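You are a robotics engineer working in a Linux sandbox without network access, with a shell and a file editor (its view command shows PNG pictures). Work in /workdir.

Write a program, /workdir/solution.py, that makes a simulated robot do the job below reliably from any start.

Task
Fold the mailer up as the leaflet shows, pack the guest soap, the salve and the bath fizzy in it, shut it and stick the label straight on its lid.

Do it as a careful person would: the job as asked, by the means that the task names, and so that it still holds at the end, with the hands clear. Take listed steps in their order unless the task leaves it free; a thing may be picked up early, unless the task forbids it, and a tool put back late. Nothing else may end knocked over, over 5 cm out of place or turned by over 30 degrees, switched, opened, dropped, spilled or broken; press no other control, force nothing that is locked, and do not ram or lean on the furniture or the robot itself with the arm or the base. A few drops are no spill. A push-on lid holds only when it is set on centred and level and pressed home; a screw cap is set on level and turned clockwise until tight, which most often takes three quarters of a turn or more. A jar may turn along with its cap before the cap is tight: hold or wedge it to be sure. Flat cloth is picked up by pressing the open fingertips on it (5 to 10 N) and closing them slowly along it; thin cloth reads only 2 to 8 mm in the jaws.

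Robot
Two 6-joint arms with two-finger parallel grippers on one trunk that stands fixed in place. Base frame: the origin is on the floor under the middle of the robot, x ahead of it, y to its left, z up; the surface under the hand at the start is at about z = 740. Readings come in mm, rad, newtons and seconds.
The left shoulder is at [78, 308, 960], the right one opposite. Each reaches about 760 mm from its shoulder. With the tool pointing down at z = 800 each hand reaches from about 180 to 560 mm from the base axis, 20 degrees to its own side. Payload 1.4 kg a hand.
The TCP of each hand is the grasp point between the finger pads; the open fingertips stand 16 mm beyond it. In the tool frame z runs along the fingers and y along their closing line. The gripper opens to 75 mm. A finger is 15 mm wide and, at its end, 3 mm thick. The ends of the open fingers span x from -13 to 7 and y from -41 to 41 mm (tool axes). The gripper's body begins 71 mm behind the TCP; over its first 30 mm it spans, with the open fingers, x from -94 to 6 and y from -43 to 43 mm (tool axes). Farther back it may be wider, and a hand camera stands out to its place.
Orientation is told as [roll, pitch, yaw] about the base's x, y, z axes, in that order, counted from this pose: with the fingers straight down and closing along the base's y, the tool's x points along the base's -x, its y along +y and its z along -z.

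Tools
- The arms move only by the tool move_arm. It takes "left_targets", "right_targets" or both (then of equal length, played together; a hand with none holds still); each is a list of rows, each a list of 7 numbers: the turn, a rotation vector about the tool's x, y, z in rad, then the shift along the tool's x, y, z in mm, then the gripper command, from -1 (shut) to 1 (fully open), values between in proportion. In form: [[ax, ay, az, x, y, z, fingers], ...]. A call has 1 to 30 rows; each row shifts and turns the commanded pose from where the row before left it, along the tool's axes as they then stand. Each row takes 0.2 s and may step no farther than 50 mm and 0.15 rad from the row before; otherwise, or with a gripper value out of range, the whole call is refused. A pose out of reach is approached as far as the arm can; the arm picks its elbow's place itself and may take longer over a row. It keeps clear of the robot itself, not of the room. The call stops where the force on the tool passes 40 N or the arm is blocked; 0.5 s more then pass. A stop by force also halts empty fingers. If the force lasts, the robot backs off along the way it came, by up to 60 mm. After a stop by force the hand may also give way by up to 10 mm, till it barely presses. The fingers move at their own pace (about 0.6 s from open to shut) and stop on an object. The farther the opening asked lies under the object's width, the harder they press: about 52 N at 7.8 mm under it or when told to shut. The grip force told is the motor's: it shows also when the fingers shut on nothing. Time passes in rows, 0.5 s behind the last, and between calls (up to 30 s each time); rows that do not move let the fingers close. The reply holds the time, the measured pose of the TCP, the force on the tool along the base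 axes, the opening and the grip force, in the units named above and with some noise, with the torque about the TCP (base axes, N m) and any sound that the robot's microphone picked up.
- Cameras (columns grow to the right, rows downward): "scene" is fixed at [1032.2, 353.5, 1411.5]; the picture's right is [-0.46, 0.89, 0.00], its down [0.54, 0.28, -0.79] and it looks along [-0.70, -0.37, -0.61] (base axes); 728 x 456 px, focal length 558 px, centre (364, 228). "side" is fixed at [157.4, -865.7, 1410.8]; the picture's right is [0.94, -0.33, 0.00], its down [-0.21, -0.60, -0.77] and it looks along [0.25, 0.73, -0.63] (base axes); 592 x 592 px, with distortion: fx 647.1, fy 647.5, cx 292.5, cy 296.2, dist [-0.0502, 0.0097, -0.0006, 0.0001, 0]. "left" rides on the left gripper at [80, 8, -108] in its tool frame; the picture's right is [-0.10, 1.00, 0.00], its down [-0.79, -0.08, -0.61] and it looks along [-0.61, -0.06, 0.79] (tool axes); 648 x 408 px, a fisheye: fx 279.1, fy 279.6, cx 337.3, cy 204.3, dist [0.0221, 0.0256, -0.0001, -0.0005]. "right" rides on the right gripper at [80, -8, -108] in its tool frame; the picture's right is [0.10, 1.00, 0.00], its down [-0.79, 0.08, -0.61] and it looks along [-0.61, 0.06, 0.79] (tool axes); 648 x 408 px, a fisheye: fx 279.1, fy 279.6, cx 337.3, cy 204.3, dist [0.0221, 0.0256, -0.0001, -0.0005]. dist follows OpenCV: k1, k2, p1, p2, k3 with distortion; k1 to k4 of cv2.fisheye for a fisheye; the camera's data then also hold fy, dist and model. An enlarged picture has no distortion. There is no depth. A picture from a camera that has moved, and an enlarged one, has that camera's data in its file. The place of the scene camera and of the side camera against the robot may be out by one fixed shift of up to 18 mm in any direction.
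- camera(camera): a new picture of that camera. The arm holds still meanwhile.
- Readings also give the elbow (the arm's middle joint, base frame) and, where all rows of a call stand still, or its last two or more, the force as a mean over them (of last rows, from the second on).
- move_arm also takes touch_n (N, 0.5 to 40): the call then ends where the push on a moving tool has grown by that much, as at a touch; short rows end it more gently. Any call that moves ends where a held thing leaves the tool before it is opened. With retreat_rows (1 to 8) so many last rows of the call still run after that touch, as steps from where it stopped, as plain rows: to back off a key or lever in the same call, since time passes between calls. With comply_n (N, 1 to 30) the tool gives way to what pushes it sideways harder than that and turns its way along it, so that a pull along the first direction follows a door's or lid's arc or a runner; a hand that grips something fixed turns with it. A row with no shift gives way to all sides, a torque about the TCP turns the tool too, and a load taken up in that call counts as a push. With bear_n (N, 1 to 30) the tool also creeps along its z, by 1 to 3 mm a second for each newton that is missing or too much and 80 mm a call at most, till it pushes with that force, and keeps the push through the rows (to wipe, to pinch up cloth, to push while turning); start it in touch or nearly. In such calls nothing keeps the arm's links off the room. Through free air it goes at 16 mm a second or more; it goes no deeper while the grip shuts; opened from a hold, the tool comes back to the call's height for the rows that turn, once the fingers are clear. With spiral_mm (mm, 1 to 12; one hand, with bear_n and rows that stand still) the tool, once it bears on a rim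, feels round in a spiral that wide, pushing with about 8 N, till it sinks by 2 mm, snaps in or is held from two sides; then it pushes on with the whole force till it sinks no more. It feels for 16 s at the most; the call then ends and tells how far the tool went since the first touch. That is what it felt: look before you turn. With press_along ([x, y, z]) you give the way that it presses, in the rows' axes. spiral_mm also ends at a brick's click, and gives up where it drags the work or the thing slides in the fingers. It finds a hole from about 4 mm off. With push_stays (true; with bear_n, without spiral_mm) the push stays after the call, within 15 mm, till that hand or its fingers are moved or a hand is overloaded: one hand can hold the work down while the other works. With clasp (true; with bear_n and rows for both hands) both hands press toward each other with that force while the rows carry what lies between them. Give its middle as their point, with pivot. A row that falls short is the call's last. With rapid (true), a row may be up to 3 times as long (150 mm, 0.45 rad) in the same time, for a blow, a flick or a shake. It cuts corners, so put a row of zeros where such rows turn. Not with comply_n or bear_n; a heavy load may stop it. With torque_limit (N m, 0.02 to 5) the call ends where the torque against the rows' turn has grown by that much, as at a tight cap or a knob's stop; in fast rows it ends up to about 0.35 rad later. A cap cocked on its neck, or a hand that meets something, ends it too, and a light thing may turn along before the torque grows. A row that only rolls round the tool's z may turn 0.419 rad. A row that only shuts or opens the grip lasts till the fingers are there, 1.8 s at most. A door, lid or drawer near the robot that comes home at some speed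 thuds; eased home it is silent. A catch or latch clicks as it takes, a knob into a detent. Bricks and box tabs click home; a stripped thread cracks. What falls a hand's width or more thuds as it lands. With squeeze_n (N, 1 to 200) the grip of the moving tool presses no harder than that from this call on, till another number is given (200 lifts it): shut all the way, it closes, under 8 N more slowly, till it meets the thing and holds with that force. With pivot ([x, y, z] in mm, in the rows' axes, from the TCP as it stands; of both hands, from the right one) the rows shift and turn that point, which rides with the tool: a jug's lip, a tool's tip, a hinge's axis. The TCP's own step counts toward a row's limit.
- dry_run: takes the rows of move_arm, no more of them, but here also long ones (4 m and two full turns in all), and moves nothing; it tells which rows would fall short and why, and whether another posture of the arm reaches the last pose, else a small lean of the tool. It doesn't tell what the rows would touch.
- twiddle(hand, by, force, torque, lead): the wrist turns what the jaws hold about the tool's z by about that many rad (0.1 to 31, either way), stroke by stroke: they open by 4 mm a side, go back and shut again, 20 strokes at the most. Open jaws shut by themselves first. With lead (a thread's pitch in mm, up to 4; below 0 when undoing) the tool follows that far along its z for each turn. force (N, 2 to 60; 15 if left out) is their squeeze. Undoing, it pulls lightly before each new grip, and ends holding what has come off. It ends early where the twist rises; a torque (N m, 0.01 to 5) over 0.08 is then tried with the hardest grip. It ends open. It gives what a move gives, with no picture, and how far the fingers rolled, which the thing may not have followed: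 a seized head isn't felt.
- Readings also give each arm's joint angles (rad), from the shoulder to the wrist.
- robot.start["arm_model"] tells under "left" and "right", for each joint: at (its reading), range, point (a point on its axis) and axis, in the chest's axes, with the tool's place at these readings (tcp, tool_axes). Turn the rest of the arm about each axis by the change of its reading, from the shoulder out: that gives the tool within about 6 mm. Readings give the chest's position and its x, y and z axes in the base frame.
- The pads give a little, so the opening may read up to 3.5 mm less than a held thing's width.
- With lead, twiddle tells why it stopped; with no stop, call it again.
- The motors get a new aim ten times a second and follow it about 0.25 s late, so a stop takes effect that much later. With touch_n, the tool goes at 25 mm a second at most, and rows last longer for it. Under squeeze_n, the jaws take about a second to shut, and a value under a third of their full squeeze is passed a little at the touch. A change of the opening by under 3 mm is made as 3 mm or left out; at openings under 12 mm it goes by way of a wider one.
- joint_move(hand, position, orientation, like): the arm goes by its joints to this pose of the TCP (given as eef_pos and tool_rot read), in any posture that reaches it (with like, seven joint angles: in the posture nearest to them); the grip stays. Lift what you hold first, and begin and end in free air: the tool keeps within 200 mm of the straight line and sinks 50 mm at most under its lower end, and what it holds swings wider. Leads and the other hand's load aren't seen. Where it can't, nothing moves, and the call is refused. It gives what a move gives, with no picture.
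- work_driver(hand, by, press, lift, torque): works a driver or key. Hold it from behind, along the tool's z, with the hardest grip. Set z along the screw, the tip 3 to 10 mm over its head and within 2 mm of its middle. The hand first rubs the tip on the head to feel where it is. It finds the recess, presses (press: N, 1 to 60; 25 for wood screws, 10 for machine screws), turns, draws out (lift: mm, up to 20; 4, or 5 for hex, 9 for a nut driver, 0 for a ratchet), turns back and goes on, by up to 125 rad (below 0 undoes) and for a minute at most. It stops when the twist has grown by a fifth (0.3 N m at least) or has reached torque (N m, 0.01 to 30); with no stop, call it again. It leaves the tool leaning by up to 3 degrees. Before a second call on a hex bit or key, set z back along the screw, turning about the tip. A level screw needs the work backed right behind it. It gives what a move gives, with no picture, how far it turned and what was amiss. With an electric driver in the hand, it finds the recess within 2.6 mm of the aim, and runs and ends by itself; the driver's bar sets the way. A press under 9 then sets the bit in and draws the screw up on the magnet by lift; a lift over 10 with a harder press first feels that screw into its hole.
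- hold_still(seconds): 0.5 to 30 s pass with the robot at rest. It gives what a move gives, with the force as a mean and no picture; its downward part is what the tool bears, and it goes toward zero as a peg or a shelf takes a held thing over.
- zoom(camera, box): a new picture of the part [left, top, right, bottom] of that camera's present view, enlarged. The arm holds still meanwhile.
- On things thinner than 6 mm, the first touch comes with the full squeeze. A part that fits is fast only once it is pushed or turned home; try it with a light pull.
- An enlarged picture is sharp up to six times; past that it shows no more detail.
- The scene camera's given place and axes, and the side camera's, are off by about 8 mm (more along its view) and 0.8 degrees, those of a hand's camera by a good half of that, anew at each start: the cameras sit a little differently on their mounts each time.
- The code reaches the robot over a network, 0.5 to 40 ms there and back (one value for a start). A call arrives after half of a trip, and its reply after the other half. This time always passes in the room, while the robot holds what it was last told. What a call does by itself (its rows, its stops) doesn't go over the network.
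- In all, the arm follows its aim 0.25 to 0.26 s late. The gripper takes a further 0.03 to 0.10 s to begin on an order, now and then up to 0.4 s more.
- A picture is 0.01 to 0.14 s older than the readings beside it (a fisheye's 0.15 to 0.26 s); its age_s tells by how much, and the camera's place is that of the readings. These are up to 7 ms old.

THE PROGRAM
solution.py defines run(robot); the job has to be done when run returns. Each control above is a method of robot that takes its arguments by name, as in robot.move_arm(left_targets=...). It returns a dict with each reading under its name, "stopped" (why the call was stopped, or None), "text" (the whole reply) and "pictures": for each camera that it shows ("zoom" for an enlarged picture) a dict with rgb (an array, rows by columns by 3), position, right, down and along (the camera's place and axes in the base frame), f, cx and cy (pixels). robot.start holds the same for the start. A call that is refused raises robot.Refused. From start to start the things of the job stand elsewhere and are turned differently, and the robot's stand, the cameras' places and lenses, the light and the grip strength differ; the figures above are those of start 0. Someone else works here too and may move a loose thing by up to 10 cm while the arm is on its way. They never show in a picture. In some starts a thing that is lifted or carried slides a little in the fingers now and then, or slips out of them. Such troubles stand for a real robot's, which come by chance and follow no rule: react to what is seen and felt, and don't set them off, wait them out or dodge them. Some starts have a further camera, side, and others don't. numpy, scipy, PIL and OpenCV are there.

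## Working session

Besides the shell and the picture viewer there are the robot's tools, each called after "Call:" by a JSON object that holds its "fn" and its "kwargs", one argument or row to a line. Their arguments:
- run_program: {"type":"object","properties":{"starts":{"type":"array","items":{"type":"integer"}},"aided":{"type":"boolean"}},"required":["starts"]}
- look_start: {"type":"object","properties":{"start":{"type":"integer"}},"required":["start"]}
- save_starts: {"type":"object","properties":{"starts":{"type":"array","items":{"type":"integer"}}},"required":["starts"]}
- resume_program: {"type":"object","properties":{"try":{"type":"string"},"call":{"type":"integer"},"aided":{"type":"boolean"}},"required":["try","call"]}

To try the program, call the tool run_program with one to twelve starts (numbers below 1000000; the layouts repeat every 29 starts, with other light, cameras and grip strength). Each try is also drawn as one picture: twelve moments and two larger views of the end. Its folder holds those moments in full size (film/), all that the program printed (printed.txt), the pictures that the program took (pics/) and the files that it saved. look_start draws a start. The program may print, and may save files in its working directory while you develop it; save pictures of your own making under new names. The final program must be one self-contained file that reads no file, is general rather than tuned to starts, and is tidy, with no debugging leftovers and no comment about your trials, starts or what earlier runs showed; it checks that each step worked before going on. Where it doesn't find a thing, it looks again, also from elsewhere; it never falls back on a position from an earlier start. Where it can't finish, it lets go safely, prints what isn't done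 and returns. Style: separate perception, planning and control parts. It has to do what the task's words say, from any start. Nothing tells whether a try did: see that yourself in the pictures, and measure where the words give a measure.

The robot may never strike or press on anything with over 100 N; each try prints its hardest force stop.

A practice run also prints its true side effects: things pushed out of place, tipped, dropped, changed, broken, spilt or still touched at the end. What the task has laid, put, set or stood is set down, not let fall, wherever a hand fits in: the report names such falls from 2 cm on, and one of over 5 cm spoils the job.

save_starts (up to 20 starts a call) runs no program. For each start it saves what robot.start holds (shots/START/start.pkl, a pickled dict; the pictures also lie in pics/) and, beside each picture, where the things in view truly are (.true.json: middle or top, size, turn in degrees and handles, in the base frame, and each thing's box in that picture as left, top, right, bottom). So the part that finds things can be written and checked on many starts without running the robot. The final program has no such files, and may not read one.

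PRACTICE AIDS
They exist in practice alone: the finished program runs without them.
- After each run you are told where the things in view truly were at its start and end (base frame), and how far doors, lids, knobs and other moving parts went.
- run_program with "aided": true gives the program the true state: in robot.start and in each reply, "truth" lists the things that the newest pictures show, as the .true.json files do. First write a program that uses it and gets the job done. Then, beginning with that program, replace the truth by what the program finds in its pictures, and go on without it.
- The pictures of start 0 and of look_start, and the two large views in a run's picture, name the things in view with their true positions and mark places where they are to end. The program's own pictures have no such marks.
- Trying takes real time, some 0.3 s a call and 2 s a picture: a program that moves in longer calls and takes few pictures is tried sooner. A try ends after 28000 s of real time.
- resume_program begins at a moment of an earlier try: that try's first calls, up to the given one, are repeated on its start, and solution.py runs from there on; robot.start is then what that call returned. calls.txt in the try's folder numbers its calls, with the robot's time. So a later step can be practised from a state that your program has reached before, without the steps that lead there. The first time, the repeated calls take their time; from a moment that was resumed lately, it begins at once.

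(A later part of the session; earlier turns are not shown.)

```bash
cd /workdir && cat > tmp/e.py <<'E'
from rep import *
rep('src/34_folded.py','''    def cover(self):
        """Roughly: the mailer is laid over as much teal and as little wood as can be."""
        free = np.eye(self.x.size)[np.flatnonzero(self.spread > 3)]
        self.x = climb(lambda x: self.silhouette.score(self.body(x @ free)) - 1500 * np.abs(x).sum(),
                       free @ self.x, np.full(len(free), 0.8), 3) @ free
''','''    def cover(self, wide):
        """Roughly: the mailer is laid over as much teal and as little wood as can be."""
        def merit(x):
            return self.silhouette.score(self.body(x @ free)) - (300 if wide else 1500) * np.abs(x).sum()

        free = np.eye(self.x.size)[self.spread.size * [True] + self.camera_spread.size * [False]][self.spread > 3]
        starts = itertools.product((0, -3, 3) if wide else (0,), repeat=3)
        self.x = max((climb(merit, np.pad(start, (0, len(free) - 3)), np.full(len(free), 0.8), 3) for start in starts),
                     key=merit) @ free

    def fits(self):
        return self.silhouette.share(self.body(self.x)) > 0.88
''','np.eye(self.x.size)[self.spread.size * [True] + self.camera_spread.size * [False]][self.spread > 3]','np.eye(self.x.size)[np.flatnonzero(self.spread > 3)]')
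rep('tmp/o2.py','f.cover()','f.cover(False)')
rep('src/50_control.py','''        self.clicks = 0
''','''        self.clicks = 0
        self.unsure = set()
''')
cut('src/50_control.py','    def aim_anew','    def move(','''    def aim_anew(self, hand):
        """Rows are relative, and a stop leaves it unknown to what; so the aim is then given outright."""
        axes = self.command[hand][:3, :3] @ np.diag([-1.0, 1.0, -1.0])
        angles = np.r_[np.arctan2(axes[2, 1], axes[2, 2]), -np.arcsin(axes[2, 0]), np.arctan2(axes[1, 0], axes[0, 0])]
        with contextlib.suppress(self.robot.Refused):
            if not self.note(self.robot.joint_move(hand=hand, position=apply(self.command[hand], -TIP_FROM_TCP).tolist(),
                                                   orientation=angles.tolist(), like=self.readings[f"{hand}_joint angles"])):
                self.unsure.remove(hand)

''')
rep('src/50_control.py','''        for hand, rows in aims.items():
            tcps =''','''        for hand in sorted(self.unsure):
            self.aim_anew(hand)
        for hand, rows in aims.items():
            tcps =''')
cut('src/50_control.py','            aim, self.opening[hand] = rows','        if stopped and','''            self.command[hand], self.opening[hand] = rows[done - 1]
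            short = f"{hand} hand out of reach" in self.readings["text"]
            if short and separation(self.command[hand], self.read(hand))[0] > 20:
                stopped = stopped or "out of reach"
            if short or stopped:
                self.unsure.add(hand)
                self.command[hand] = self.read(hand)
''')
cut('src/55_worker.py','    def observe','    def rebase','''    def observe(self, hand=None, *creases):
        """Measure where the mailer lies, where this hand is beside it, and how these creases stand."""
        for attempt in attempts("the mailer doesn't look as it should", 4):
            fit = MailerFit(self.mailer_views(), self.box, self.angles, creases)
            fit.cover(wide=attempt > 0)
            fit.sharpen()
            box, angles = fit.state(fit.x)
            nearby = separation(box, self.box)[0] < 35
            self.rebase(box)
            if nearby and fit.fits():
                break
        self.angles |= {name: angles[name] for name in creases}
        if hand:
            self.rig.models[hand].correct(self.rig.read(hand), fit.hand_error(hand, self.rig.tip(hand)))

''')
cut('src/55_worker.py','    def do(','    def withdraw','''    def line_up(self, hand, step, *creases):
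        """Travel to a waypoint and look at the mailer from there, till it is found where it was expected."""
        for _ in attempts("the mailer doesn't stay in its place"):
            self.approach(hand, step)
            expected = self.box
            self.observe(hand, *creases)
            if np.dot(separation(expected, self.box), (1, 150)) < 20:
                break

    def do(self, hand, stroke, speed=50, **options):
        self.line_up(hand, stroke[0])
        self.go(hand, stroke, speed, **options)

    def held_up(self, hand):
        """By how much (mm) something keeps a hand above its last waypoint."""
        self.rig.wait()
        return self.rig.tip(hand)[2, 3] - TABLE_Z - self.last[hand].pose[2, 3]

''')
rep('src/55_worker.py','return self.rig.move({hand: self.path','self.rig.move({hand: self.path','return self.go_both({hand','self.go_both({hand',
'''        self.travel({hand: rest_pose(hand) for hand in hands or HANDS})
''','''        self.travel({hand: rest_pose(hand) for hand in hands or HANDS})
''','''        self.rig.move({hand: [(tip, opening) for tip in route] for hand, route in routes.items()}, speed, **options)''',
'''        self.rig.move({hand: [(tip, self.rig.opening[hand] if 2 * index + 1 < len(route) else opening)
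                              for index, tip in enumerate(route)] for hand, route in routes.items()}, speed, **options)''')
rep('src/45_folds.py','''def steadying_lid(opening=0.0):
    """Fingers that pinch a folded flap from the front, below the tuck's way."""
    return holding_flap(89, 92, 22, opening).but((0, -8, -22))''','''def square_flap(angle):
    """Fingers pinch a folded flap from the front, below the tuck's way, and so set it to this angle."""
    around = holding_flap(89, angle, 22, 30).but((0, -8, -22))
    return [around.but(back=55), around, around.but(opening=0.0)]''','Waypoint((95, -10, 61), -30','Waypoint((93, -10, 61), -30')
rep('src/48_places.py','clamp_tuck())','clamp_tuck(), square_flap(91))','flap + [steadying_lid().but(back=55)]','flap')
rep('src/60_job.py','self.box, self.error = calibrate','self.box, _ = calibrate',
'''"pitch": 14, "back": leant[0] + 14, "right flap": leant[1]}
        self.observe("left", "pitch", "back")
        self.angles |= {"pitch": 0, "back"''','''"pitch": 13, "roll": -2, "back": leant[0] + 13, "right flap": leant[1]}
        self.observe("left", "pitch", "roll", "back")
        self.angles |= {"pitch": 0, "roll": 0, "back"''',
'''            self.approach(hand, fold_ear(wall, self.angles[wall], degrees)[0][0])
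            self.observe(hand, wall)
''','''            self.line_up(hand, fold_ear(wall, self.angles[wall], degrees)[0][0], wall)
''','''        self.approach(hand, scoop[0])
        self.observe(hand, "front", "back")
''','''        self.line_up(hand, scoop[0], "front", "back")
''','''        self.observe("right", "back", "right front ear", "right back ear")
        stroke = stand_back_wall(self.angles["back"])
        self.approach("right", stroke[0])
''','''        self.line_up("right", stand_back_wall(52)[0], "back")
        stroke = stand_back_wall(self.angles["back"])
''','''        self.let_go(hand)
        self.do(hand, pressing_side(0)[:2])
        self.go(hand, pressing_side(26)[2:], 20)
        self.rig.wait(1)
''','''        self.do(hand, pressing_side(0)[:2])
        self.go(hand, pressing_side(28)[2:], 20)
        self.rig.wait(3)
''','''        for hand in HANDS:
            self.seat_side(hand)
            self.latch_side(hand)
''','''        for hand in HANDS:
            self.seat_side(hand)
            self.latch_side(hand)
        for attempt in attempts("the side walls' tabs don't click home", 5):
            if self.rig.clicks >= len(SLOTS):
                break
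            self.latch_side(HANDS[attempt % 2])
''','''20, squeeze_n=12)
''','''20, squeeze_n=12)
        self.let_go(hand)
''')
cut('src/60_job.py','    def fold_flap(','    def stick_label','''    def fold_flap(self, hand):
        """The other hand clamps the lid while this one folds a flap; it ends pinching the flap."""
        self.do(OTHER[hand], clamp_tuck())
        require(self.holds(OTHER[hand]), "the tuck was missed")
        for attempt in attempts(f"the {hand} flap doesn't stay folded"):
            push, leave = fold_ear("lid", 89, 158 + 4 * attempt)
            self.do(hand, push)
            self.rig.wait(SETTING_TIME)
            self.go(hand, leave, 80)
            self.angles[f"{hand} flap"] = 95
            self.observe(hand, f"{hand} flap")
            if self.angles[f"{hand} flap"] > 89 - attempt:
                break
        self.pinch_flap(hand, 91)

    def pinch_flap(self, hand, angle):
        self.do(hand, square_flap(angle))
        require(self.holds(hand), f"the {hand} flap was missed")
        self.angles[f"{hand} flap"] = angle

    def release_flap(self, hand):
        apart = self.last[hand].but(opening=20)
        self.go(hand, [apart, apart, apart.but(back=55)], 120)
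        self.rest(hand)

    def fold_flaps(self):
        self.move_box("lid")
        self.fold_flap("right")
        self.go("left", [clamp_tuck()[index] for index in (1, 1, 0)], 100)
        self.rest("left")
        self.release_flap("right")
        self.fold_flap("left")

    def fold_tuck(self):
        self.go("right", [self.last["right"].but(opening=14, force=np.zeros(3)), holding_tuck(0, 0, 35, opening=14)]
                + 2 * [holding_tuck(0, 0, 35)])
        require(self.holds("right"), "the tuck was missed")
        self.go("right", [holding_tuck(0, tuck, 35) for tuck in np.linspace(0, 80, 5)])
        self.rig.wait(3)
        slack = holding_tuck(0, 44, 35)
        self.go("right", [slack, slack.but(opening=36), slack.but(back=55, opening=36)])
        self.angles["tuck"] = 44

    def start_lid(self):
        """Roll the tuck in and start the flaps into the box; returns by how much they have to be reset for that."""
        roll, swing = roll_tuck(), lower_lid()[:3]
        self.do("right", roll)
        reset = -3 if self.held_up("right") > 7 else 0
        self.release_flap("left")
        done = 0
        while not reset and done < len(swing):
            self.go("right", [swing[done]])
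            reset, done = 3 if self.held_up("right") > 7 else 0, done + 1
        if reset:
            self.go("right", (roll + swing[:done])[::-1])
        return reset

    def shut_lid(self):
        for _ in attempts("the flaps are in the lid's way"):
            reset = self.start_lid()
            if not reset:
                break
            self.observe(None, "lid", "tuck")
            self.pinch_flap("right", self.angles["right flap"] + reset)
            self.release_flap("right")
            self.pinch_flap("left", self.angles["left flap"] + reset)
        self.go("right", lower_lid()[3:])
        self.rig.wait(3)
        self.withdraw("right", (0, 0, 10), (0, 0, 110))
        self.angles |= {"lid": 90, "tuck": 90}
        self.observe(None, "lid")
        require(self.angles["lid"] > 86, "the lid doesn't stay shut")
        self.rest("right")

''')
rep('src/60_job.py','''        reset = -3 if self.held_up("right") > 7 else 0
        self.release_flap("left")
        done = 0
        while not reset and done < len(swing):
            self.go("right", [swing[done]])
            reset, done = 3 if self.held_up("right") > 7 else 0, done + 1
        if reset:
            self.go("right", (roll + swing[:done])[::-1])
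        return reset
''','''        if self.held_up("right") > 8:
            self.go("right", roll[::-1])
            self.release_flap("left")
            return -3
        self.release_flap("left")
        for done, step in enumerate(swing):
            self.go("right", [step])
            if self.held_up("right") > 8:
                self.go("right", (roll + swing[:done])[::-1])
                return 3
        return 0
''')
cut('src/60_job.py','    def stick_label','STEPS =','''    def face_label_hand(self):
        """Turn the shut box till the right hand can lay the label straight on it; returns the holds for that."""
        for _ in attempts("the lid is out of reach for the label", 5):
            space, *holds = plan_label(self.room, self.label, self.box)
            turned = {hand: plan_label(self.room, self.label, moved(self.box, 0, 10, 15 * SIDE[hand]))[0] for hand in HANDS}
            hand = max(turned, key=turned.get)
            if space > min(16, turned[hand] - 2):
                return holds
            self.do(hand, nudge())
            self.rest(hand)
            self.observe()

    def peel_label(self):
        """Take the label off its feeder by its free end; returns the hold with which to lay it."""
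        for _ in attempts("the label doesn't come off its feeder", 4):
            self.label = self.search("right", find_label, ["label"])["label"]
            self.room.set_feeder(self.label)
            take, lay = self.face_label_hand()
            stroke = placed(inverse(self.box) @ self.label, take_label(take))
            self.approach("right", stroke[0])
            seen = fit_thing([self.look("right")], "label", self.label)
            if seen is None or separation(seen, self.label)[0] > 12:
                continue
            self.go("right", placed(inverse(self.box) @ blend(self.label, seen, 0.5), take_label(take)))
            if self.holds("right", 0.6, 0.45):
                return lay

    def stick_label(self):
        hold = self.peel_label()
        stroke = placed(LABEL_SPOT, lay_label(hold))
        self.line_up("right", stroke[0])
        self.travel({"left": viewing_pose(self.room, "left", apply(self.box @ LABEL_SPOT, (0, 0, 40)), self.obstacles("left"))})
        hanging = self.rig.tip("right") @ hanging_label(hold)
        seen = fit_thing([view for camera, view in self.mailer_views().items() if camera != "right"], "held label", hanging)
        require(seen is not None, "the label isn't in the hand")
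        stroke = placed(moved(LABEL_SPOT, *place_of(inverse(seen) @ hanging)), lay_label(hold))
        self.go("right", stroke[:2])
        self.go("right", stroke[2:], 30)
        self.approach("left", dab(30)[0].but((0, 0, 30)))
        self.go("left", dab(30)[:2])
        apart = stroke[-1].but(opening=12)
        self.go("right", [apart, apart, apart.but((0, -40, 0))], 20)
        self.withdraw("right", (0, -5, 40))
        self.rest("right")
        self.go("left", dab(30)[2:] + dab(13) + dab(-9) + dab(-31))
        self.withdraw("left", (0, 0, 40))
        self.rest("left")
        self.observe(None, "lid")
        seen = fit_thing(self.mailer_views().values(), "stuck label", self.box @ LABEL_SPOT)
        require(seen is not None and (np.abs(place_of(inverse(self.box @ LABEL_SPOT) @ seen)) < (20, 10, 6)).all(),
                "the label isn't straight on the lid")


''')
rep('src/47_pack.py','LABEL_HALF = np.array([30.0, 45.0])\n','','''def plan_label''','''def hanging_label(hold):
    """The frame of the held label, which droops a little, in that of the fingertips."""
    return inverse(holding_label(6, *hold[1:]).pose)


def plan_label''')
rep('src/42_room.py','''                       "feeder": (label, (0, 38, -LABEL_HEIGHT), (60, 60, 76)), "label": (label, 0, (30, 45, 1)),
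''','','''for name, size in GOODS.items()}
''','''for name, size in GOODS.items()}
        self.set_feeder(label)

    def set_feeder(self, label):
        self.blocks |= {"feeder": (label, (0, 38, -LABEL_HEIGHT), (60, 60, 76)), "label": (label, 0, (30, 45, 1))}
''')
cut('src/32_things.py','def moved','def find_goods','''def moved(frame, x, y, turn, rise=0.0, tilt=0.0):
    return frame @ pose((x, y, rise), rotation(np.radians([tilt, 0, turn])))


DISC = arc(0, 0, 24, 0, 345, 24)
LABEL = [rim(rectangle(30, 45), 0)]
# For each thing: its colours and those round it, its rims, and the steps by which it may be `moved`.
LOOKS = {"guest soap": (("pink white grey", "wood"), [rim(rectangle(35, 24), z) for z in range(0, 25, 3)], (8, 8, 8)),
         "salve": (("white grey", "wood"), [rim(DISC, 22)], (8, 8, 0)),
         "bath fizzy": (("green", "wood"), [rim(DISC, z) for z in range(1, 23, 3)], (8, 8, 0)),
         "label": (("white", "wood grey black"), LABEL, (8, 8, 8)),
         "held label": (("white grey", "wood teal"), LABEL, (6, 6, 6, 6, 6)),
         "stuck label": (("white grey", "wood teal"), LABEL, (8, 8, 8))}


def fit_thing(views, name, guess, turns=(0,)):
    """A good's or the label's frame, from its outline near a guess; None if it doesn't show there."""
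    colours, rims, steps = LOOKS[name]
    silhouette = Silhouette(views, colours)

    def body(change):
        return [apply(moved(guess, *change), points) for points in rims]

    def merit(change):
        return silhouette.score(body(change))

    best = max((climb(merit, turn * np.eye(len(steps))[2], steps) for turn in turns), key=merit)
    return moved(guess, *best) if silhouette.share(body(best)) > 0.7 else None


''')
# dev
cut('exp/dev.py','def observe(job','Worker.observe=observe','''def observe(job,hand=None,*names):
    OBS[1]=(job.rig.robot.n,hand,names); was=job.box; t=time.process_time(); tip=job.rig.tip(hand or 'left')
    _observe(job,hand,*names)
    OBS[1]=None; B,A=true_state(job,SEEN[0].values()) if 'gauge' in job.__dict__ else (None,{})
    e=np.zeros(3) if B is None else place_of(inverse(B)@job.box); dt=(job.rig.tip(hand or 'left')-tip)[:3,3]@job.box[:3,:3]
    say(f'#{job.rig.robot.n}   observe',where(),hand,fmt(place_of(job.box)),'moved',fmt(place_of(inverse(was)@job.box)),' '.join(f'{abbr(n)}={job.angles.get(n,0):.0f}'+(f'({A[n]:.0f})' if n in A else '') for n in names),
        'ERR '+fmt(e,1) if abs(e).max()>2.2 else '','trim '+fmt(dt) if abs(dt).max()>2.5 else '',f'{time.process_time()-t:.1f}s')
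''')
rep('exp/dev.py',"ABORT=True; TRUE=True\n","","            r=f(**kw); s.n+=1\n","""            try: r=f(**kw)
            except s.Refused as e: say('   !! refused',k,e); raise
            s.n+=1
""","in('move_arm','hold_still')","in('move_arm','hold_still','joint_move')","def steps(job","""_held=Worker.held_up
def held_up(job,hand): r=_held(job,hand); say('    held_up',round(r,1)); return r
Worker.held_up=held_up
_fit=fit_thing
def fit_thing(views,name,guess,*a):
    r=_fit(views,name,guess,*a)
    if sys._getframe(1).f_code.co_name in Job.__dict__: say('    fit',name,None if r is None else fmt([*place_of(inverse(guess)@r),(inverse(guess)@r)[2,3]],1))
    return r
def steps(job""")
E
./py tmp/e.py && python build.py exp/all.py && python -m pyflakes lib.py 2>&1 | head; cat des.py | head -60
```

```text
python3.13: No module named pyflakes
"""design helpers"""
from sim import *
from scipy.optimize import differential_evolution
np.set_printoptions(suppress=True, linewidth=170, precision=1)
FLIP=np.diag([-1.,1,1,1])
def mir(h,p): return p if h=='right' else FLIP@p@MIRROR
class Geo:
    joint=1
    def __init__(s,box,**kw):
        s.s=Sim(box=box,**kw); s.B=on_table(*box); m=s.s.m; m.geom_margin[m.geom_contype>1]=.045; m.opt.enableflags=0; m.opt.disableflags|=int(mujoco.mjtDisableBit.mjDSBL_MIDPHASE); m.body_margin[m.geom_bodyid[m.geom_contype>1]]=.045
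        s.nm=[m.geom(i).name.rstrip('+-') for i in range(m.ngeom)]; s.q0=s.s.d.qpos.copy()
    def set(s,poses,angles):
        d=s.s.d; d.qpos[:]=s.q0; mg=99
        for i,h in enumerate(HANDS):
            if h in poses:
                p,g=poses[h]; p=s.B@p; d.qpos[8*i:8*i+6]=joint_angles(h,p)-[0,0,0,0,np.pi/2,0]; d.qpos[8*i+6:8*i+8]=g/2000; mg=min(mg,np.degrees(joint_margin(h,p)))
        for n,a in angles.items(): d.qpos[s.s.adr[s.s.names.index(n)]]=np.radians(a)
        mujoco.mj_kinematics(s.s.m,d); return mg
    def clear(s,poses,angles,ok=()):
        mg=s.set(poses,angles); m,d=s.s.m,s.s.d; mujoco.mj_collision(m,d); best=(30,''); ini=[h[0].upper() for h in poses]
        for (a,b),x in zip(d.contact.geom,d.contact.dist*1000):
            k=sorted((s.nm[a],s.nm[b])); x-=15*(k[1][0] in 'LR')+10*(k[1]=='beam')
            if x<best[0]:
                if k[0][0] in ini and (k[1][0] in ini or k[1][0] not in 'LR') and not any(u in k[0] and v in k[1] for u,v in ok): best=(x,'/'.join(k))
        return min(best,(mg*1.5,'joint')) if s.joint else best
def search(geos,make,bounds,ok=(),seed=0,it=25,pop=8):
    def f(x,v=False):
        r=min((*g.clear(p,a,ok),i) for p,a in make(x) for i,g in enumerate(geos))
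        return r if v else -r[0]
    r=differential_evolution(f,bounds,seed=seed,maxiter=it,popsize=pop,polish=False,tol=0); w=f(r.x,True)
    print(r.x.round(0),round(w[0],1),w[1:]); return r.x
WORK=[(380,-160,-90),(380,-10,-90)]; FLAT=[(290,-190,-90),(290,-10,-90),(335,-190,-90),(335,-10,-90)]
def margins(h,st,boxes):
    m,i,b=min((joint_margin(h,on_table(*b)@w.pose),i,b) for b in boxes for i,w in enumerate(for_hand(h,st)))
    return '' if m>.12 else f'!!margin {np.degrees(m):.0f} wp{i} {b} {np.degrees(joint_angles(h,on_table(*b)@for_hand(h,st)[i].pose)).round()}'
class D(Job):
    tips=False
    def __init__(s,**kw): s.sim=Sim(**kw); Job.__init__(s,s.sim); s.observe(); s.views=((-90,8),(0,8)); s.at=(60,0,70); s.span=190; s.boxes=WORK; s.snapping=()
    def observe(s,*a): B=on_table(*place_of(s.sim.frame())); s.box=B if s.box is None else s.box; s.rebase(B); s.angles=s.sim.angles()
    def snap(s,tag): s.sim.snap(tag,s.views,s.at,s.span,250)
    def mark(s,tag,*a):
        print(s.sim.report(tag,s.tips),*[f'{h[0]}{apply(inverse(s.box),s.rig.tip(h)[:3,3])} g{s.rig.gap(h)}' for h in HANDS if s.tips==h[0].upper()])
        if tag in s.snapping: s.snap(tag)
    def play(s,h,st,tag='',each=False,snaps=(),go=False,**o):
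        go or s.travel({h:s.path(h,st[:1])[0][0]},st[0].opening)
        for i,w in enumerate(st):
            s.go(h,[w],**o)
            if each and i>=each: print(' ',s.sim.report(f'{i}',h[0].upper()))
            if i in snaps or i-len(st) in snaps: s.snap(f'{tag}{i}')
        if tag: print(s.sim.report(tag),margins(h,st,s.boxes))
        return st
    def put(s,*b):
        a=s.sim.m.jnt_qposadr[s.sim.m.body('bottom').jntadr[0]]; s.sim.d.qpos[a:a+7]=[b[0]/1e3,b[1]/1e3,.74,cosd(b[2]/2),0,0,sind(b[2]/2)]; s.rig.wait(); s.observe()
def scene(box,feeder,leaf,tray=None,**kw):
    j=D(box=box,feeder=feeder,leaf=leaf,**{'k':1.6e-3,'mu':(1.7,.5,.5),**kw}); j.room=Room(on_table(*feeder),on_table(*(tray or (450,box[1]+350,0))),on_table(leaf,box[1],-90),100); return j
import traceback
def watch(job):
    mv=job.rig.move
    def f(paths,*a,**k):
        r=mv(paths,*a,**k); bad={k:v for k,v in job.sim.hits.items() if k[:3] in('LIM','FOR') or ('fin' not in k and v>.2)}
```

```bash
cd /workdir && cat > tmp/e.py <<'E'
from rep import *
cut('src/60_job.py','        for done, step in enumerate(swing)','        return 0','''        self.go("right", swing)
        self.angles |= {"lid": 42, "tuck": 142}
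        self.observe(None, "lid", "pitch")
        if self.angles.pop("pitch") < -3 or self.angles["lid"] < 36:
            self.go("right", (roll + swing)[::-1])
            return 3
''')
rep('src/60_job.py','''            self.observe(None, "lid", "tuck")''','''            self.angles |= {"lid": 0, "tuck": 75}
            self.observe(None, "lid", "tuck")''')
E
./py tmp/e.py && python build.py exp/all.py
```

```text
(no output)
```

Call:
{"fn": "run_program", "kwargs": {
  "starts": [0,1,3,4,5,8],
  "aided": true
}}

```text
start 0: the program ran to its end; ended at 583 s after 395 calls; force stops 1, the hardest at 53 N; side effects: wj gift soap is still touched; wj gift puck is still touched; wj mailer front is still touched; picture: runs/083_start0/film.png
truly, at the start (base frame, mm): mailer middle [312.0, -195.0, 741.0], turned -70.0 degrees; guest soap middle [507.0, 251.0, 757.0], turned 5.0 degrees; mailer inside top [316.0, -193.0, 743.0], turned -70.0 degrees; salve middle [477.0, 180.0, 756.0], turned -3.0 degrees; bath fizzy middle [545.0, 135.0, 756.0], turned -178.0 degrees; label middle [348.0, -520.0, 815.0], turned -123.0 degrees; mailer back wall middle [393.0, -166.0, 741.0], turned to -0.0 degrees (shut 90.0, open 0.0); body lotion bottle middle [267.0, 564.0, 842.0], turned 1.0 degrees; body wash bottle middle [385.0, 572.0, 1155.0], turned 0.0 degrees; mailer front wall middle [232.0, -223.0, 741.0], turned to 0.0 degrees (shut 90.0, open 0.0); mailer right outer wall middle [355.0, -315.0, 741.0], turned to -0.0 degrees (shut 90.0, open 0.0); body lotion bottle middle [384.0, 561.0, 842.0], turned -2.0 degrees; body wash bottle middle [326.0, 613.0, 1155.0], turned 7.0 degrees; mailer right back ear middle [432.0, -279.0, 741.0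], turned to 0.0 degrees (shut 90.0, open 0.0); mailer left outer wall middle [269.0, -75.0, 741.0], turned to -0.0 degrees (shut 90.0, open 0.0); mailer left back ear middle [351.0, -54.0, 741.0], turned to 0.0 degrees (shut 90.0, open 0.0)
truly, at the end (base frame, mm): mailer middle [376.0, -140.0, 741.0], turned -91.0 degrees; guest soap middle [380.0, -139.0, 755.0], turned -2.0 degrees; mailer inside top [380.0, -140.0, 743.0], turned -91.0 degrees; salve middle [386.0, -83.0, 754.0], turned 26.0 degrees; bath fizzy middle [360.0, -155.0, 779.0], turned -170.0 degrees; label middle [348.0, -520.0, 815.0], turned -123.0 degrees; mailer front wall middle [318.0, -139.0, 770.0], turned to 87.2 degrees (shut 90.0, open 0.0); mailer back wall middle [433.0, -142.0, 771.0], turned to 89.5 degrees (shut 90.0, open 0.0); mailer right inner wall middle [374.0, -232.0, 772.0], turned to 94.5 degrees (shut 90.0, open 0.0); mailer right front ear middle [341.0, -234.0, 770.0], turned to 89.5 degrees (shut 90.0, open 0.0); mailer right wall top middle [374.0, -235.0, 800.0], turned to 84.8 degrees (shut 90.0, open 0.0); mailer right outer wall middle [374.0, -239.0, 771.0], turned to 89.5 degrees (shut 90.0, open 0.0); mailer right back ear middle [406.0, -236.0, 769.0], turned to 89.5 degrees (shut 90.0, open 0.0); mailer left inner wall middle [379.0, -49.0, 772.0], turned to 95.8 degrees (shut 90.0, open 0.0); mailer lid middle [434.0, -142.0, 854.0], turned to -0.5 degrees (shut 90.0, open 0.0); mailer left front ear middle [346.0, -44.0, 770.0], turned to 89.5 degrees (shut 90.0, open 0.0)
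truly, parts that move: mailer back wall turns from 90 (shut) to 0 (open) degrees: -0 at the start, -0 to 89.5 on the way, 89.5 at the end; mailer front wall turns from 90 (shut) to 0 (open) degrees: 0 at the start, 0 to 97.1 on the way, 87.2 at the end; mailer right outer wall turns from 90 (shut) to 0 (open) degrees: -0 at the start, -6.4 to 90.4 on the way, 89.5 at the end; mailer right back ear turns from 90 (shut) to 0 (open) degrees: 0 at the start, 0 to 133.7 on the way, 89.5 at the end; mailer left outer wall turns from 90 (shut) to 0 (open) degrees: -0 at the start, -7.7 to 90.3 on the way, 89.5 at the end; mailer left back ear turns from 90 (shut) to 0 (open) degrees: 0 at the start, 0 to 132.1 on the way, 89.5 at the end; mailer right front ear turns from 90 (shut) to 0 (open) degrees: -0 at the start, -0 to 154.9 on the way, 89.5 at the end; mailer right wall top turns from 90 (shut) to 0 (open) degrees: 0 at the start, -1.9 to 97.9 on the way, 84.8 at the end

start 1: the program ran to its end; ended at 185 s after 184 calls; force stops 0; side effects: none; picture: runs/083_start1/film.png
truly, at the start (base frame, mm): mailer middle [418.0, -62.0, 741.0], turned -76.0 degrees; guest soap middle [462.0, 316.0, 757.0], turned 133.0 degrees; mailer inside top [422.0, -61.0, 743.0], turned -76.0 degrees; salve middle [537.0, 336.0, 756.0], turned 125.0 degrees; bath fizzy middle [530.0, 417.0, 756.0], turned -50.0 degrees; label middle [507.0, -433.0, 815.0], turned -101.0 degrees; body lotion bottle middle [249.0, 666.0, 842.0], turned 0.0 degrees; body lotion bottle middle [367.0, 664.0, 842.0], turned 1.0 degrees; body lotion bottle middle [309.0, 706.0, 842.0], turned 7.0 degrees; mailer front wall middle [335.0, -82.0, 741.0], turned to 0.0 degrees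 (shut 90.0, open 0.0); body wash bottle middle [249.0, 668.0, 1155.0], turned 3.0 degrees; body wash bottle middle [368.0, 668.0, 1155.0], turned -3.0 degrees; body lotion bottle middle [132.0, 661.0, 842.0], turned 1.0 degrees; body lotion bottle middle [426.0, 706.0, 842.0], turned 4.0 degrees; body wash bottle middle [308.0, 713.0, 1155.0], turned -1.0 degrees; mailer left front ear middle [308.0, 35.0, 741.0], turned to -0.0 degrees (shut 90.0, open 0.0)
truly, at the end (base frame, mm): mailer middle [368.0, -59.0, 742.0], turned -92.0 degrees; guest soap middle [462.0, 316.0, 757.0], turned 133.0 degrees; mailer inside top [372.0, -59.0, 743.0], turned -92.0 degrees; salve middle [537.0, 336.0, 756.0], turned 125.0 degrees; bath fizzy middle [530.0, 417.0, 756.0], turned -50.0 degrees; label middle [507.0, -433.0, 815.0], turned -101.0 degrees; mailer right outer wall middle [365.0, -187.0, 742.0], turned to 0.0 degrees (shut 90.0, open 0.0); mailer left outer wall middle [372.0, 68.0, 742.0], turned to 0.0 degrees (shut 90.0, open 0.0); mailer left back ear middle [456.0, 58.0, 742.0], turned to 0.0 degrees (shut 90.0, open 0.0); mailer right back ear middle [449.0, -182.0, 742.0], turned to 0.0 degrees (shut 90.0, open 0.0); mailer right wall top middle [364.0, -219.0, 742.0], turned to -0.0 degrees (shut 90.0, open 0.0); mailer back wall middle [454.0, -62.0, 741.0], turned to -0.0 degrees (shut 90.0, open 0.0); mailer left wall top middle [373.0, 100.0, 742.0], turned to -0.0 degrees (shut 90.0, open 0.0); mailer right front ear middle [281.0, -177.0, 742.0], turned to 0.0 degrees (shut 90.0, open 0.0); mailer right inner wall middle [363.0, -251.0, 742.0], turned to -0.0 degrees (shut 90.0, open 0.0); mailer left inner wall middle [374.0, 132.0, 742.0], turned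 to -0.0 degrees (shut 90.0, open 0.0)
truly, parts that move: mailer front wall turns from 90 (shut) to 0 (open) degrees: 0 at the start, 0 to 0 on the way, 0 at the end; mailer left front ear turns from 90 (shut) to 0 (open) degrees: -0 at the start, -0 to -0 on the way, 0 at the end; mailer right front ear turns from 90 (shut) to 0 (open) degrees: -0 at the start, -0 to -0 on the way, 0 at the end; mailer right inner wall turns from 90 (shut) to 0 (open) degrees: 0 at the start, 0 to 0 on the way, -0 at the end; mailer right wall top turns from 90 (shut) to 0 (open) degrees: 0 at the start, 0 to 0 on the way, -0 at the end; mailer left inner wall turns from 90 (shut) to 0 (open) degrees: 0 at the start, 0 to 0 on the way, -0 at the end; mailer right outer wall turns from 90 (shut) to 0 (open) degrees: -0 at the start, -0 to -0 on the way, 0 at the end; mailer left wall top turns from 90 (shut) to 0 (open) degrees: 0 at the start, 0 to 0 on the way, -0 at the end

start 3: the program ran to its end; ended at 555 s after 388 calls; force stops 0; side effects: none; picture: runs/083_start3/film.png
truly, at the start (base frame, mm): mailer middle [417.0, -44.0, 741.0], turned -102.0 degrees; guest soap middle [525.0, 282.0, 757.0], turned 115.0 degrees; mailer inside top [420.0, -45.0, 743.0], turned -102.0 degrees; salve middle [602.0, 278.0, 756.0], turned 107.0 degrees; bath fizzy middle [620.0, 357.0, 756.0], turned -68.0 degrees; label middle [502.0, -438.0, 815.0], turned -72.0 degrees; body wash bottle middle [249.0, 667.0, 1155.0], turned 3.0 degrees; body wash bottle middle [368.0, 668.0, 1155.0], turned -3.0 degrees; body lotion bottle middle [249.0, 666.0, 842.0], turned 0.0 degrees; body wash bottle middle [309.0, 713.0, 1155.0], turned -1.0 degrees; body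 lotion bottle middle [132.0, 661.0, 842.0], turned 1.0 degrees; body lotion bottle middle [367.0, 664.0, 842.0], turned 1.0 degrees; body lotion bottle middle [310.0, 706.0, 842.0], turned 7.0 degrees; body wash bottle middle [426.0, 713.0, 1155.0], turned 7.0 degrees; body wash bottle middle [485.0, 672.0, 1155.0], turned 0.0 degrees; body lotion bottle middle [74.0, 706.0, 842.0], turned 5.0 degrees
truly, at the end (base frame, mm): mailer middle [358.0, -48.0, 741.0], turned -89.0 degrees; guest soap middle [525.0, 282.0, 757.0], turned 115.0 degrees; mailer inside top [362.0, -48.0, 743.0], turned -89.0 degrees; salve middle [602.0, 278.0, 756.0], turned 107.0 degrees; bath fizzy middle [620.0, 357.0, 756.0], turned -68.0 degrees; label middle [502.0, -438.0, 815.0], turned -72.0 degrees; mailer right lid wing middle [419.0, -155.0, 855.0], turned to 6.5 degrees (shut 90.0, open 0.0); mailer right wall top middle [360.0, -143.0, 800.0], turned to 87.0 degrees (shut 90.0, open 0.0); mailer right front ear middle [327.0, -143.0, 770.0], turned to 89.5 degrees (shut 90.0, open 0.0); mailer right outer wall middle [360.0, -146.0, 771.0], turned to 89.5 degrees (shut 90.0, open 0.0); mailer right inner wall middle [360.0, -139.0, 771.0], turned to 92.2 degrees (shut 90.0, open 0.0); mailer right back ear middle [393.0, -142.0, 770.0], turned to 89.5 degrees (shut 90.0, open 0.0); mailer tuck flap middle [423.0, -46.0, 935.0], turned to 0.1 degrees (shut 90.0, open 0.0); mailer left wall top middle [356.0, 90.0, 788.0], turned to 43.5 degrees (shut 90.0, open 0.0); mailer left lid wing middle [418.0, 62.0, 855.0], turned to 0.1 degrees (shut 90.0, open 0.0); mailer left inner wall middle [356.0, 64.0, 803.0], turned to 63.8 degrees (shut 90.0, open 0.0)
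truly, parts that move: mailer right inner wall turns from 90 (shut) to 0 (open) degrees: 0 at the start, -1 to 108.4 on the way, 92.2 at the end; mailer right wall top turns from 90 (shut) to 0 (open) degrees: 0 at the start, -1.5 to 96.5 on the way, 87 at the end; mailer right front ear turns from 90 (shut) to 0 (open) degrees: -0 at the start, -0 to 151.9 on the way, 89.5 at the end; mailer right outer wall turns from 90 (shut) to 0 (open) degrees: -0 at the start, -5.1 to 90.4 on the way, 89.5 at the end; mailer right back ear turns from 90 (shut) to 0 (open) degrees: 0 at the start, 0 to 134.7 on the way, 89.5 at the end; mailer left front ear turns from 90 (shut) to 0 (open) degrees: -0 at the start, -0.8 to 142 on the way, 83.8 at the end; mailer left inner wall turns from 90 (shut) to 0 (open) degrees: 0 at the start, -2.5 to 109.5 on the way, 63.8 at the end; mailer left wall top turns from 90 (shut) to 0 (open) degrees: 0 at the start, -3.1 to 84.5 on the way, 43.5 at the end

start 4: the program ran to its end; ended at 193 s after 179 calls; force stops 0; side effects: none; picture: runs/083_start4/film.png
truly, at the start (base frame, mm): mailer middle [323.0, -90.0, 741.0], turned -118.0 degrees; guest soap middle [416.0, 209.0, 757.0], turned 154.0 degrees; mailer inside top [326.0, -92.0, 743.0], turned -118.0 degrees; salve middle [478.0, 255.0, 756.0], turned 146.0 degrees; bath fizzy middle [443.0, 328.0, 756.0], turned -29.0 degrees; label middle [447.0, -443.0, 815.0], turned -106.0 degrees; mailer back wall middle [398.0, -130.0, 741.0], turned to -0.0 degrees (shut 90.0, open 0.0); mailer right back ear middle [340.0, -235.0, 741.0], turned to 0.0 degrees (shut 90.0, open 0.0); mailer right outer wall middle [262.0, -202.0, 741.0], turned to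 -0.0 degrees (shut 90.0, open 0.0); mailer right lid wing middle [422.0, -266.0, 741.0], turned to 0.0 degrees (shut 90.0, open 0.0); mailer lid middle [472.0, -170.0, 741.0], turned to -0.0 degrees (shut 90.0, open 0.0); gift order tray middle [442.0, 257.0, 747.0], turned 151.0 degrees; mailer left inner wall middle [413.0, 79.0, 741.0], turned to 0.0 degrees (shut 90.0, open 0.0); mailer right wall top middle [247.0, -231.0, 741.0], turned to 0.0 degrees (shut 90.0, open 0.0); mailer left front ear middle [305.0, 55.0, 741.0], turned to -0.0 degrees (shut 90.0, open 0.0); mailer left wall top middle [398.0, 51.0, 741.0], turned to 0.0 degrees (shut 90.0, open 0.0)
truly, at the end (base frame, mm): mailer middle [330.0, -80.0, 742.0], turned -100.0 degrees; guest soap middle [416.0, 209.0, 757.0], turned 154.0 degrees; mailer inside top [334.0, -81.0, 743.0], turned -100.0 degrees; salve middle [478.0, 255.0, 756.0], turned 146.0 degrees; bath fizzy middle [443.0, 328.0, 756.0], turned -29.0 degrees; label middle [447.0, -443.0, 815.0], turned -106.0 degrees; mailer left outer wall middle [352.0, 46.0, 742.0], turned to 0.0 degrees (shut 90.0, open 0.0); mailer right back ear middle [392.0, -213.0, 742.0], turned to 0.0 degrees (shut 90.0, open 0.0); mailer right outer wall middle [308.0, -206.0, 742.0], turned to 0.0 degrees (shut 90.0, open 0.0); mailer back wall middle [414.0, -95.0, 741.0], turned to 0.0 degrees (shut 90.0, open 0.0); mailer left wall top middle [358.0, 77.0, 742.0], turned to -0.0 degrees (shut 90.0, open 0.0); mailer left back ear middle [434.0, 24.0, 742.0], turned to 0.0 degrees (shut 90.0, open 0.0); mailer left front ear middle [268.0, 52.0, 742.0], turned to 0.0 degrees (shut 90.0, open 0.0); mailer right wall top middle [302.0, -238.0, 742.0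], turned to 0.0 degrees (shut 90.0, open 0.0); mailer left inner wall middle [363.0, 109.0, 742.0], turned to -0.0 degrees (shut 90.0, open 0.0); mailer front wall middle [246.0, -65.0, 742.0], turned to 0.0 degrees (shut 90.0, open 0.0)
truly, parts that move: mailer back wall turns from 90 (shut) to 0 (open) degrees: -0 at the start, -0 to -0 on the way, 0 at the end; mailer right back ear turns from 90 (shut) to 0 (open) degrees: 0 at the start, 0 to 0 on the way, 0 at the end; mailer right outer wall turns from 90 (shut) to 0 (open) degrees: -0 at the start, -0 to -0 on the way, 0 at the end; mailer right lid wing turns from 90 (shut) to 0 (open) degrees: 0 at the start, 0 to 0 on the way, 0 at the end; mailer lid turns from 90 (shut) to 0 (open) degrees: -0 at the start, -0 to -0 on the way, 0 at the end; mailer left inner wall turns from 90 (shut) to 0 (open) degrees: 0 at the start, 0 to 0 on the way, -0 at the end; mailer right wall top turns from 90 (shut) to 0 (open) degrees: 0 at the start, 0 to 0 on the way, 0 at the end; mailer left front ear turns from 90 (shut) to 0 (open) degrees: -0 at the start, -0 to -0 on the way, 0 at the end

start 5: the program ran to its end; ended at 812 s after 577 calls; force stops 0; side effects: none; picture: runs/083_start5/film.png
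truly, at the start (base frame, mm): mailer middle [437.0, -54.0, 741.0], turned -107.0 degrees; guest soap middle [399.0, 266.0, 757.0], turned 135.0 degrees; mailer inside top [441.0, -55.0, 743.0], turned -107.0 degrees; salve middle [473.0, 288.0, 756.0], turned 127.0 degrees; bath fizzy middle [464.0, 368.0, 756.0], turned -48.0 degrees; label middle [568.0, -396.0, 815.0], turned -124.0 degrees; mailer left front ear middle [391.0, 85.0, 741.0], turned to -0.0 degrees (shut 90.0, open 0.0); gift order tray middle [440.0, 303.0, 747.0], turned 132.0 degrees; mailer left inner wall middle [492.0, 130.0, 741.0], turned to 0.0 degrees (shut 90.0, open 0.0); mailer left wall top middle [483.0, 99.0, 741.0], turned to 0.0 degrees (shut 90.0, open 0.0); mailer left outer wall middle [474.0, 68.0, 741.0], turned to -0.0 degrees (shut 90.0, open 0.0); mailer front wall middle [356.0, -29.0, 741.0], turned to 0.0 degrees (shut 90.0, open 0.0); mailer left back ear middle [552.0, 37.0, 741.0], turned to 0.0 degrees (shut 90.0, open 0.0); mailer right inner wall middle [383.0, -237.0, 741.0], turned to 0.0 degrees (shut 90.0, open 0.0); mailer back wall middle [520.0, -78.0, 741.0], turned to -0.0 degrees (shut 90.0, open 0.0); mailer right wall top middle [392.0, -207.0, 741.0], turned to 0.0 degrees (shut 90.0, open 0.0)
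truly, at the end (base frame, mm): mailer middle [449.0, 5.0, 741.0], turned -77.0 degrees; guest soap middle [448.0, 5.0, 755.0], turned -166.0 degrees; mailer inside top [453.0, 5.0, 743.0], turned -77.0 degrees; salve middle [438.0, 62.0, 754.0], turned 159.0 degrees; bath fizzy middle [457.0, -48.0, 754.0], turned -115.0 degrees; label middle [568.0, -396.0, 815.0], turned -124.0 degrees; mailer lid middle [449.0, 5.0, 797.0], turned to 91.0 degrees (shut 90.0, open 0.0); mailer right wall top middle [471.0, -88.0, 800.0], turned to 83.9 degrees (shut 90.0, open 0.0); mailer front wall middle [394.0, -8.0, 770.0], turned to 89.1 degrees (shut 90.0, open 0.0); mailer tuck flap middle [397.0, -8.0, 769.0], turned to 88.6 degrees (shut 90.0, open 0.0); mailer right lid wing middle [469.0, -78.0, 776.0], turned to 94.5 degrees (shut 90.0, open 0.0); mailer right front ear middle [440.0, -95.0, 770.0], turned to 89.5 degrees (shut 90.0, open 0.0); mailer right inner wall middle [470.0, -84.0, 772.0], turned to 95.3 degrees (shut 90.0, open 0.0); mailer right outer wall middle [472.0, -91.0, 771.0], turned to 89.5 degrees (shut 90.0, open 0.0); mailer right back ear middle [501.0, -81.0, 769.0], turned to 89.5 degrees (shut 90.0, open 0.0); mailer left wall top middle [427.0, 97.0, 800.0], turned to 81.1 degrees (shut 90.0, open 0.0)
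truly, parts that move: mailer left front ear turns from 90 (shut) to 0 (open) degrees: -0 at the start, -0 to 141.9 on the way, 89.5 at the end; mailer left inner wall turns from 90 (shut) to 0 (open) degrees: 0 at the start, -2.5 to 110 on the way, 98.1 at the end; mailer left wall top turns from 90 (shut) to 0 (open) degrees: 0 at the start, -3.8 to 81.2 on the way, 81.1 at the end; mailer left outer wall turns from 90 (shut) to 0 (open) degrees: -0 at the start, -11.8 to 90.4 on the way, 89.6 at the end; mailer front wall turns from 90 (shut) to 0 (open) degrees: 0 at the start, 0 to 96.5 on the way, 89.1 at the end; mailer left back ear turns from 90 (shut) to 0 (open) degrees: 0 at the start, 0 to 132.6 on the way, 89.5 at the end; mailer right inner wall turns from 90 (shut) to 0 (open) degrees: 0 at the start, -0.8 to 110.2 on the way, 95.3 at the end; mailer back wall turns from 90 (shut) to 0 (open) degrees: -0 at the start, -0 to 91.3 on the way, 91.3 at the end

start 8: the program ran to its end; ended at 190 s after 188 calls; force stops 0; side effects: none; picture: runs/083_start8/film.png
truly, at the start (base frame, mm): mailer middle [267.0, -109.0, 741.0], turned -61.0 degrees; guest soap middle [313.0, 368.0, 757.0], turned 83.0 degrees; mailer inside top [270.0, -107.0, 743.0], turned -61.0 degrees; salve middle [376.0, 323.0, 756.0], turned 75.0 degrees; bath fizzy middle [434.0, 380.0, 756.0], turned -100.0 degrees; label middle [429.0, -409.0, 815.0], turned -63.0 degrees; mailer left outer wall middle [206.0, 3.0, 741.0], turned to -0.0 degrees (shut 90.0, open 0.0); mailer back wall middle [342.0, -68.0, 741.0], turned to -0.0 degrees (shut 90.0, open 0.0); gift order tray middle [367.0, 358.0, 747.0], turned 80.0 degrees; mailer left back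 ear middle [283.0, 36.0, 741.0], turned to 0.0 degrees (shut 90.0, open 0.0); mailer front wall middle [192.0, -150.0, 741.0], turned to 0.0 degrees (shut 90.0, open 0.0); mailer left wall top middle [190.0, 31.0, 741.0], turned to 0.0 degrees (shut 90.0, open 0.0); mailer left lid wing middle [364.0, 68.0, 741.0], turned to 0.0 degrees (shut 90.0, open 0.0); mailer left front ear middle [136.0, -45.0, 741.0], turned to -0.0 degrees (shut 90.0, open 0.0); mailer left inner wall middle [175.0, 59.0, 741.0], turned to 0.0 degrees (shut 90.0, open 0.0); mailer lid middle [416.0, -28.0, 741.0], turned to -0.0 degrees (shut 90.0, open 0.0)
truly, at the end (base frame, mm): mailer middle [277.0, -85.0, 742.0], turned -79.0 degrees; guest soap middle [313.0, 368.0, 757.0], turned 83.0 degrees; mailer inside top [281.0, -84.0, 743.0], turned -79.0 degrees; salve middle [376.0, 323.0, 756.0], turned 75.0 degrees; bath fizzy middle [434.0, 380.0, 756.0], turned -100.0 degrees; label middle [429.0, -409.0, 815.0], turned -63.0 degrees; mailer right outer wall middle [301.0, -210.0, 742.0], turned to 0.0 degrees (shut 90.0, open 0.0); mailer left outer wall middle [252.0, 40.0, 742.0], turned to 0.1 degrees (shut 90.0, open 0.0); mailer left back ear middle [337.0, 49.0, 742.0], turned to 0.0 degrees (shut 90.0, open 0.0); mailer right back ear middle [382.0, -186.0, 742.0], turned to 0.0 degrees (shut 90.0, open 0.0); mailer right wall top middle [307.0, -242.0, 742.0], turned to -0.0 degrees (shut 90.0, open 0.0); mailer back wall middle [361.0, -68.0, 742.0], turned to -0.0 degrees (shut 90.0, open 0.0); mailer left wall top middle [246.0, 72.0, 742.0], turned to 0.0 degrees (shut 90.0, open 0.0); mailer right front ear middle [217.0, -218.0, 742.0], turned to 0.0 degrees (shut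 90.0, open 0.0); mailer right inner wall middle [313.0, -273.0, 742.0], turned to -0.0 degrees (shut 90.0, open 0.0); mailer front wall middle [193.0, -101.0, 742.0], turned to 0.0 degrees (shut 90.0, open 0.0)
truly, parts that move: mailer left outer wall turns from 90 (shut) to 0 (open) degrees: -0 at the start, -0 to 0.1 on the way, 0.1 at the end; mailer back wall turns from 90 (shut) to 0 (open) degrees: -0 at the start, -0 to -0 on the way, -0 at the end; mailer left back ear turns from 90 (shut) to 0 (open) degrees: 0 at the start, 0 to 0 on the way, 0 at the end; mailer front wall turns from 90 (shut) to 0 (open) degrees: 0 at the start, 0 to 0 on the way, 0 at the end; mailer left wall top turns from 90 (shut) to 0 (open) degrees: 0 at the start, 0 to 0 on the way, 0 at the end; mailer left lid wing turns from 90 (shut) to 0 (open) degrees: 0 at the start, 0 to 0 on the way, 0 at the end; mailer left front ear turns from 90 (shut) to 0 (open) degrees: -0 at the start, -0 to -0 on the way, 0 at the end; mailer left inner wall turns from 90 (shut) to 0 (open) degrees: 0 at the start, 0 to 0 on the way, -0 at the end
```

```bash
cd /workdir && ./s.sh 4
```

```text
15:18
--- runs/083_start0
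   !![391] stopped in row 2 (left hand): the force on the tool passed its limit at 53 N (the readings are from after the stop); the commanded pose is now the measured one
#389 t581 set_down L(5,-18,8) F(-5,-6,37) g47.5 | front=87 | off -0,-3,-1 z0 tilt0
   !![391] stopped in row 2 (left hand): the force on the tool passed its limit at 53 N (the readings are from after the stop); the commanded pose is now the measured one
FAILED pack an arm was held up (stopped in row 2 (left hand): the force on the tool passed its limit at 53 N (the readings are from after the stop); the commanded pose is now the measured one)
#391 t582 at L(7,-14,20) F(3,-1,15) g47.7 R(166,-89,220) F(-1,-0,-1) g0.0 |  | off -0,-3,-1 z0 tilt0
--- runs/083_start1
#175 t183 place_blank L(-73,38,82) F(-0,1,-3) g0.0 R(74,20,79) F(-0,-0,-2) g0.0 |  | off -1,0,-1 z1 tilt0
#180   observe place_blank None 367,-55,-92 moved -0,0,-0    0.5s
FAILED place_blank the flat mailer can't be brought within reach
#180 t184 at L(-73,37,82) F(0,-0,-2) g0.0 R(74,20,79) F(2,1,-2) g0.0 |  | off -1,-0,-1 z1 tilt0
--- runs/083_start3
#382 t551 held L(-95,-15,56) F(0,-1,25) g0.0 R(258,-74,223) F(1,1,-2) g0.0 | lfe=85 | off 1,-0,0 z0 tilt0
#383 t552 latch_side L(-93,-10,99) F(0,-1,-2) g0.0 | li=64 lt=44 | off 1,-0,0 z0 tilt0
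FAILED fold_left_side the side walls' tabs don't click home
#384 t555 at L(-364,-60,219) F(-0,-1,-4) g0.0 R(258,-74,223) F(1,1,-2) g0.0 |  | off 1,-0,0 z0 tilt0
--- runs/083_start4
#170 t191 place_blank L(-78,11,80) F(-1,-1,-3) g0.0 R(64,41,80) F(-1,1,-3) g0.0 |  | off 1,1,0 z1 tilt0
#175   observe place_blank None 331,-74,-99 moved 0,1,1    0.5s
FAILED place_blank the flat mailer can't be brought within reach
#175 t192 at L(-78,12,80) F(0,0,-2) g0.0 R(65,40,80) F(-0,1,-2) g0.0 |  | off 0,0,-0 z1 tilt0
--- runs/083_start5
#568 t810 shut_lid R(31,-45,168) F(-1,4,-2) g47.9 |  | off -2,1,-1 z0 tilt0
#573   observe shut_lid None 437,6,-77 moved -0,1,-1 lid=82(91)   0.5s
FAILED shut_lid the lid doesn't stay shut
#573 t811 at L(-330,-74,221) F(-1,-3,-3) g0.0 R(33,-46,168) F(0,1,-2) g47.9 |  | off -1,0,0 z0 tilt0
--- runs/083_start8
#179 t189 place_blank L(-71,31,82) F(-0,1,-2) g0.0 R(74,17,81) F(-1,-1,-3) g0.0 |  | off 1,1,-1 z1 tilt0
#184   observe place_blank None 276,-87,-79 moved -0,0,-0    0.5s
FAILED place_blank the flat mailer can't be brought within reach
#184 t190 at L(-71,30,82) F(-0,0,-3) g0.0 R(74,17,81) F(-1,-0,-2) g0.0 |  | off 1,1,-0 z1 tilt0
```

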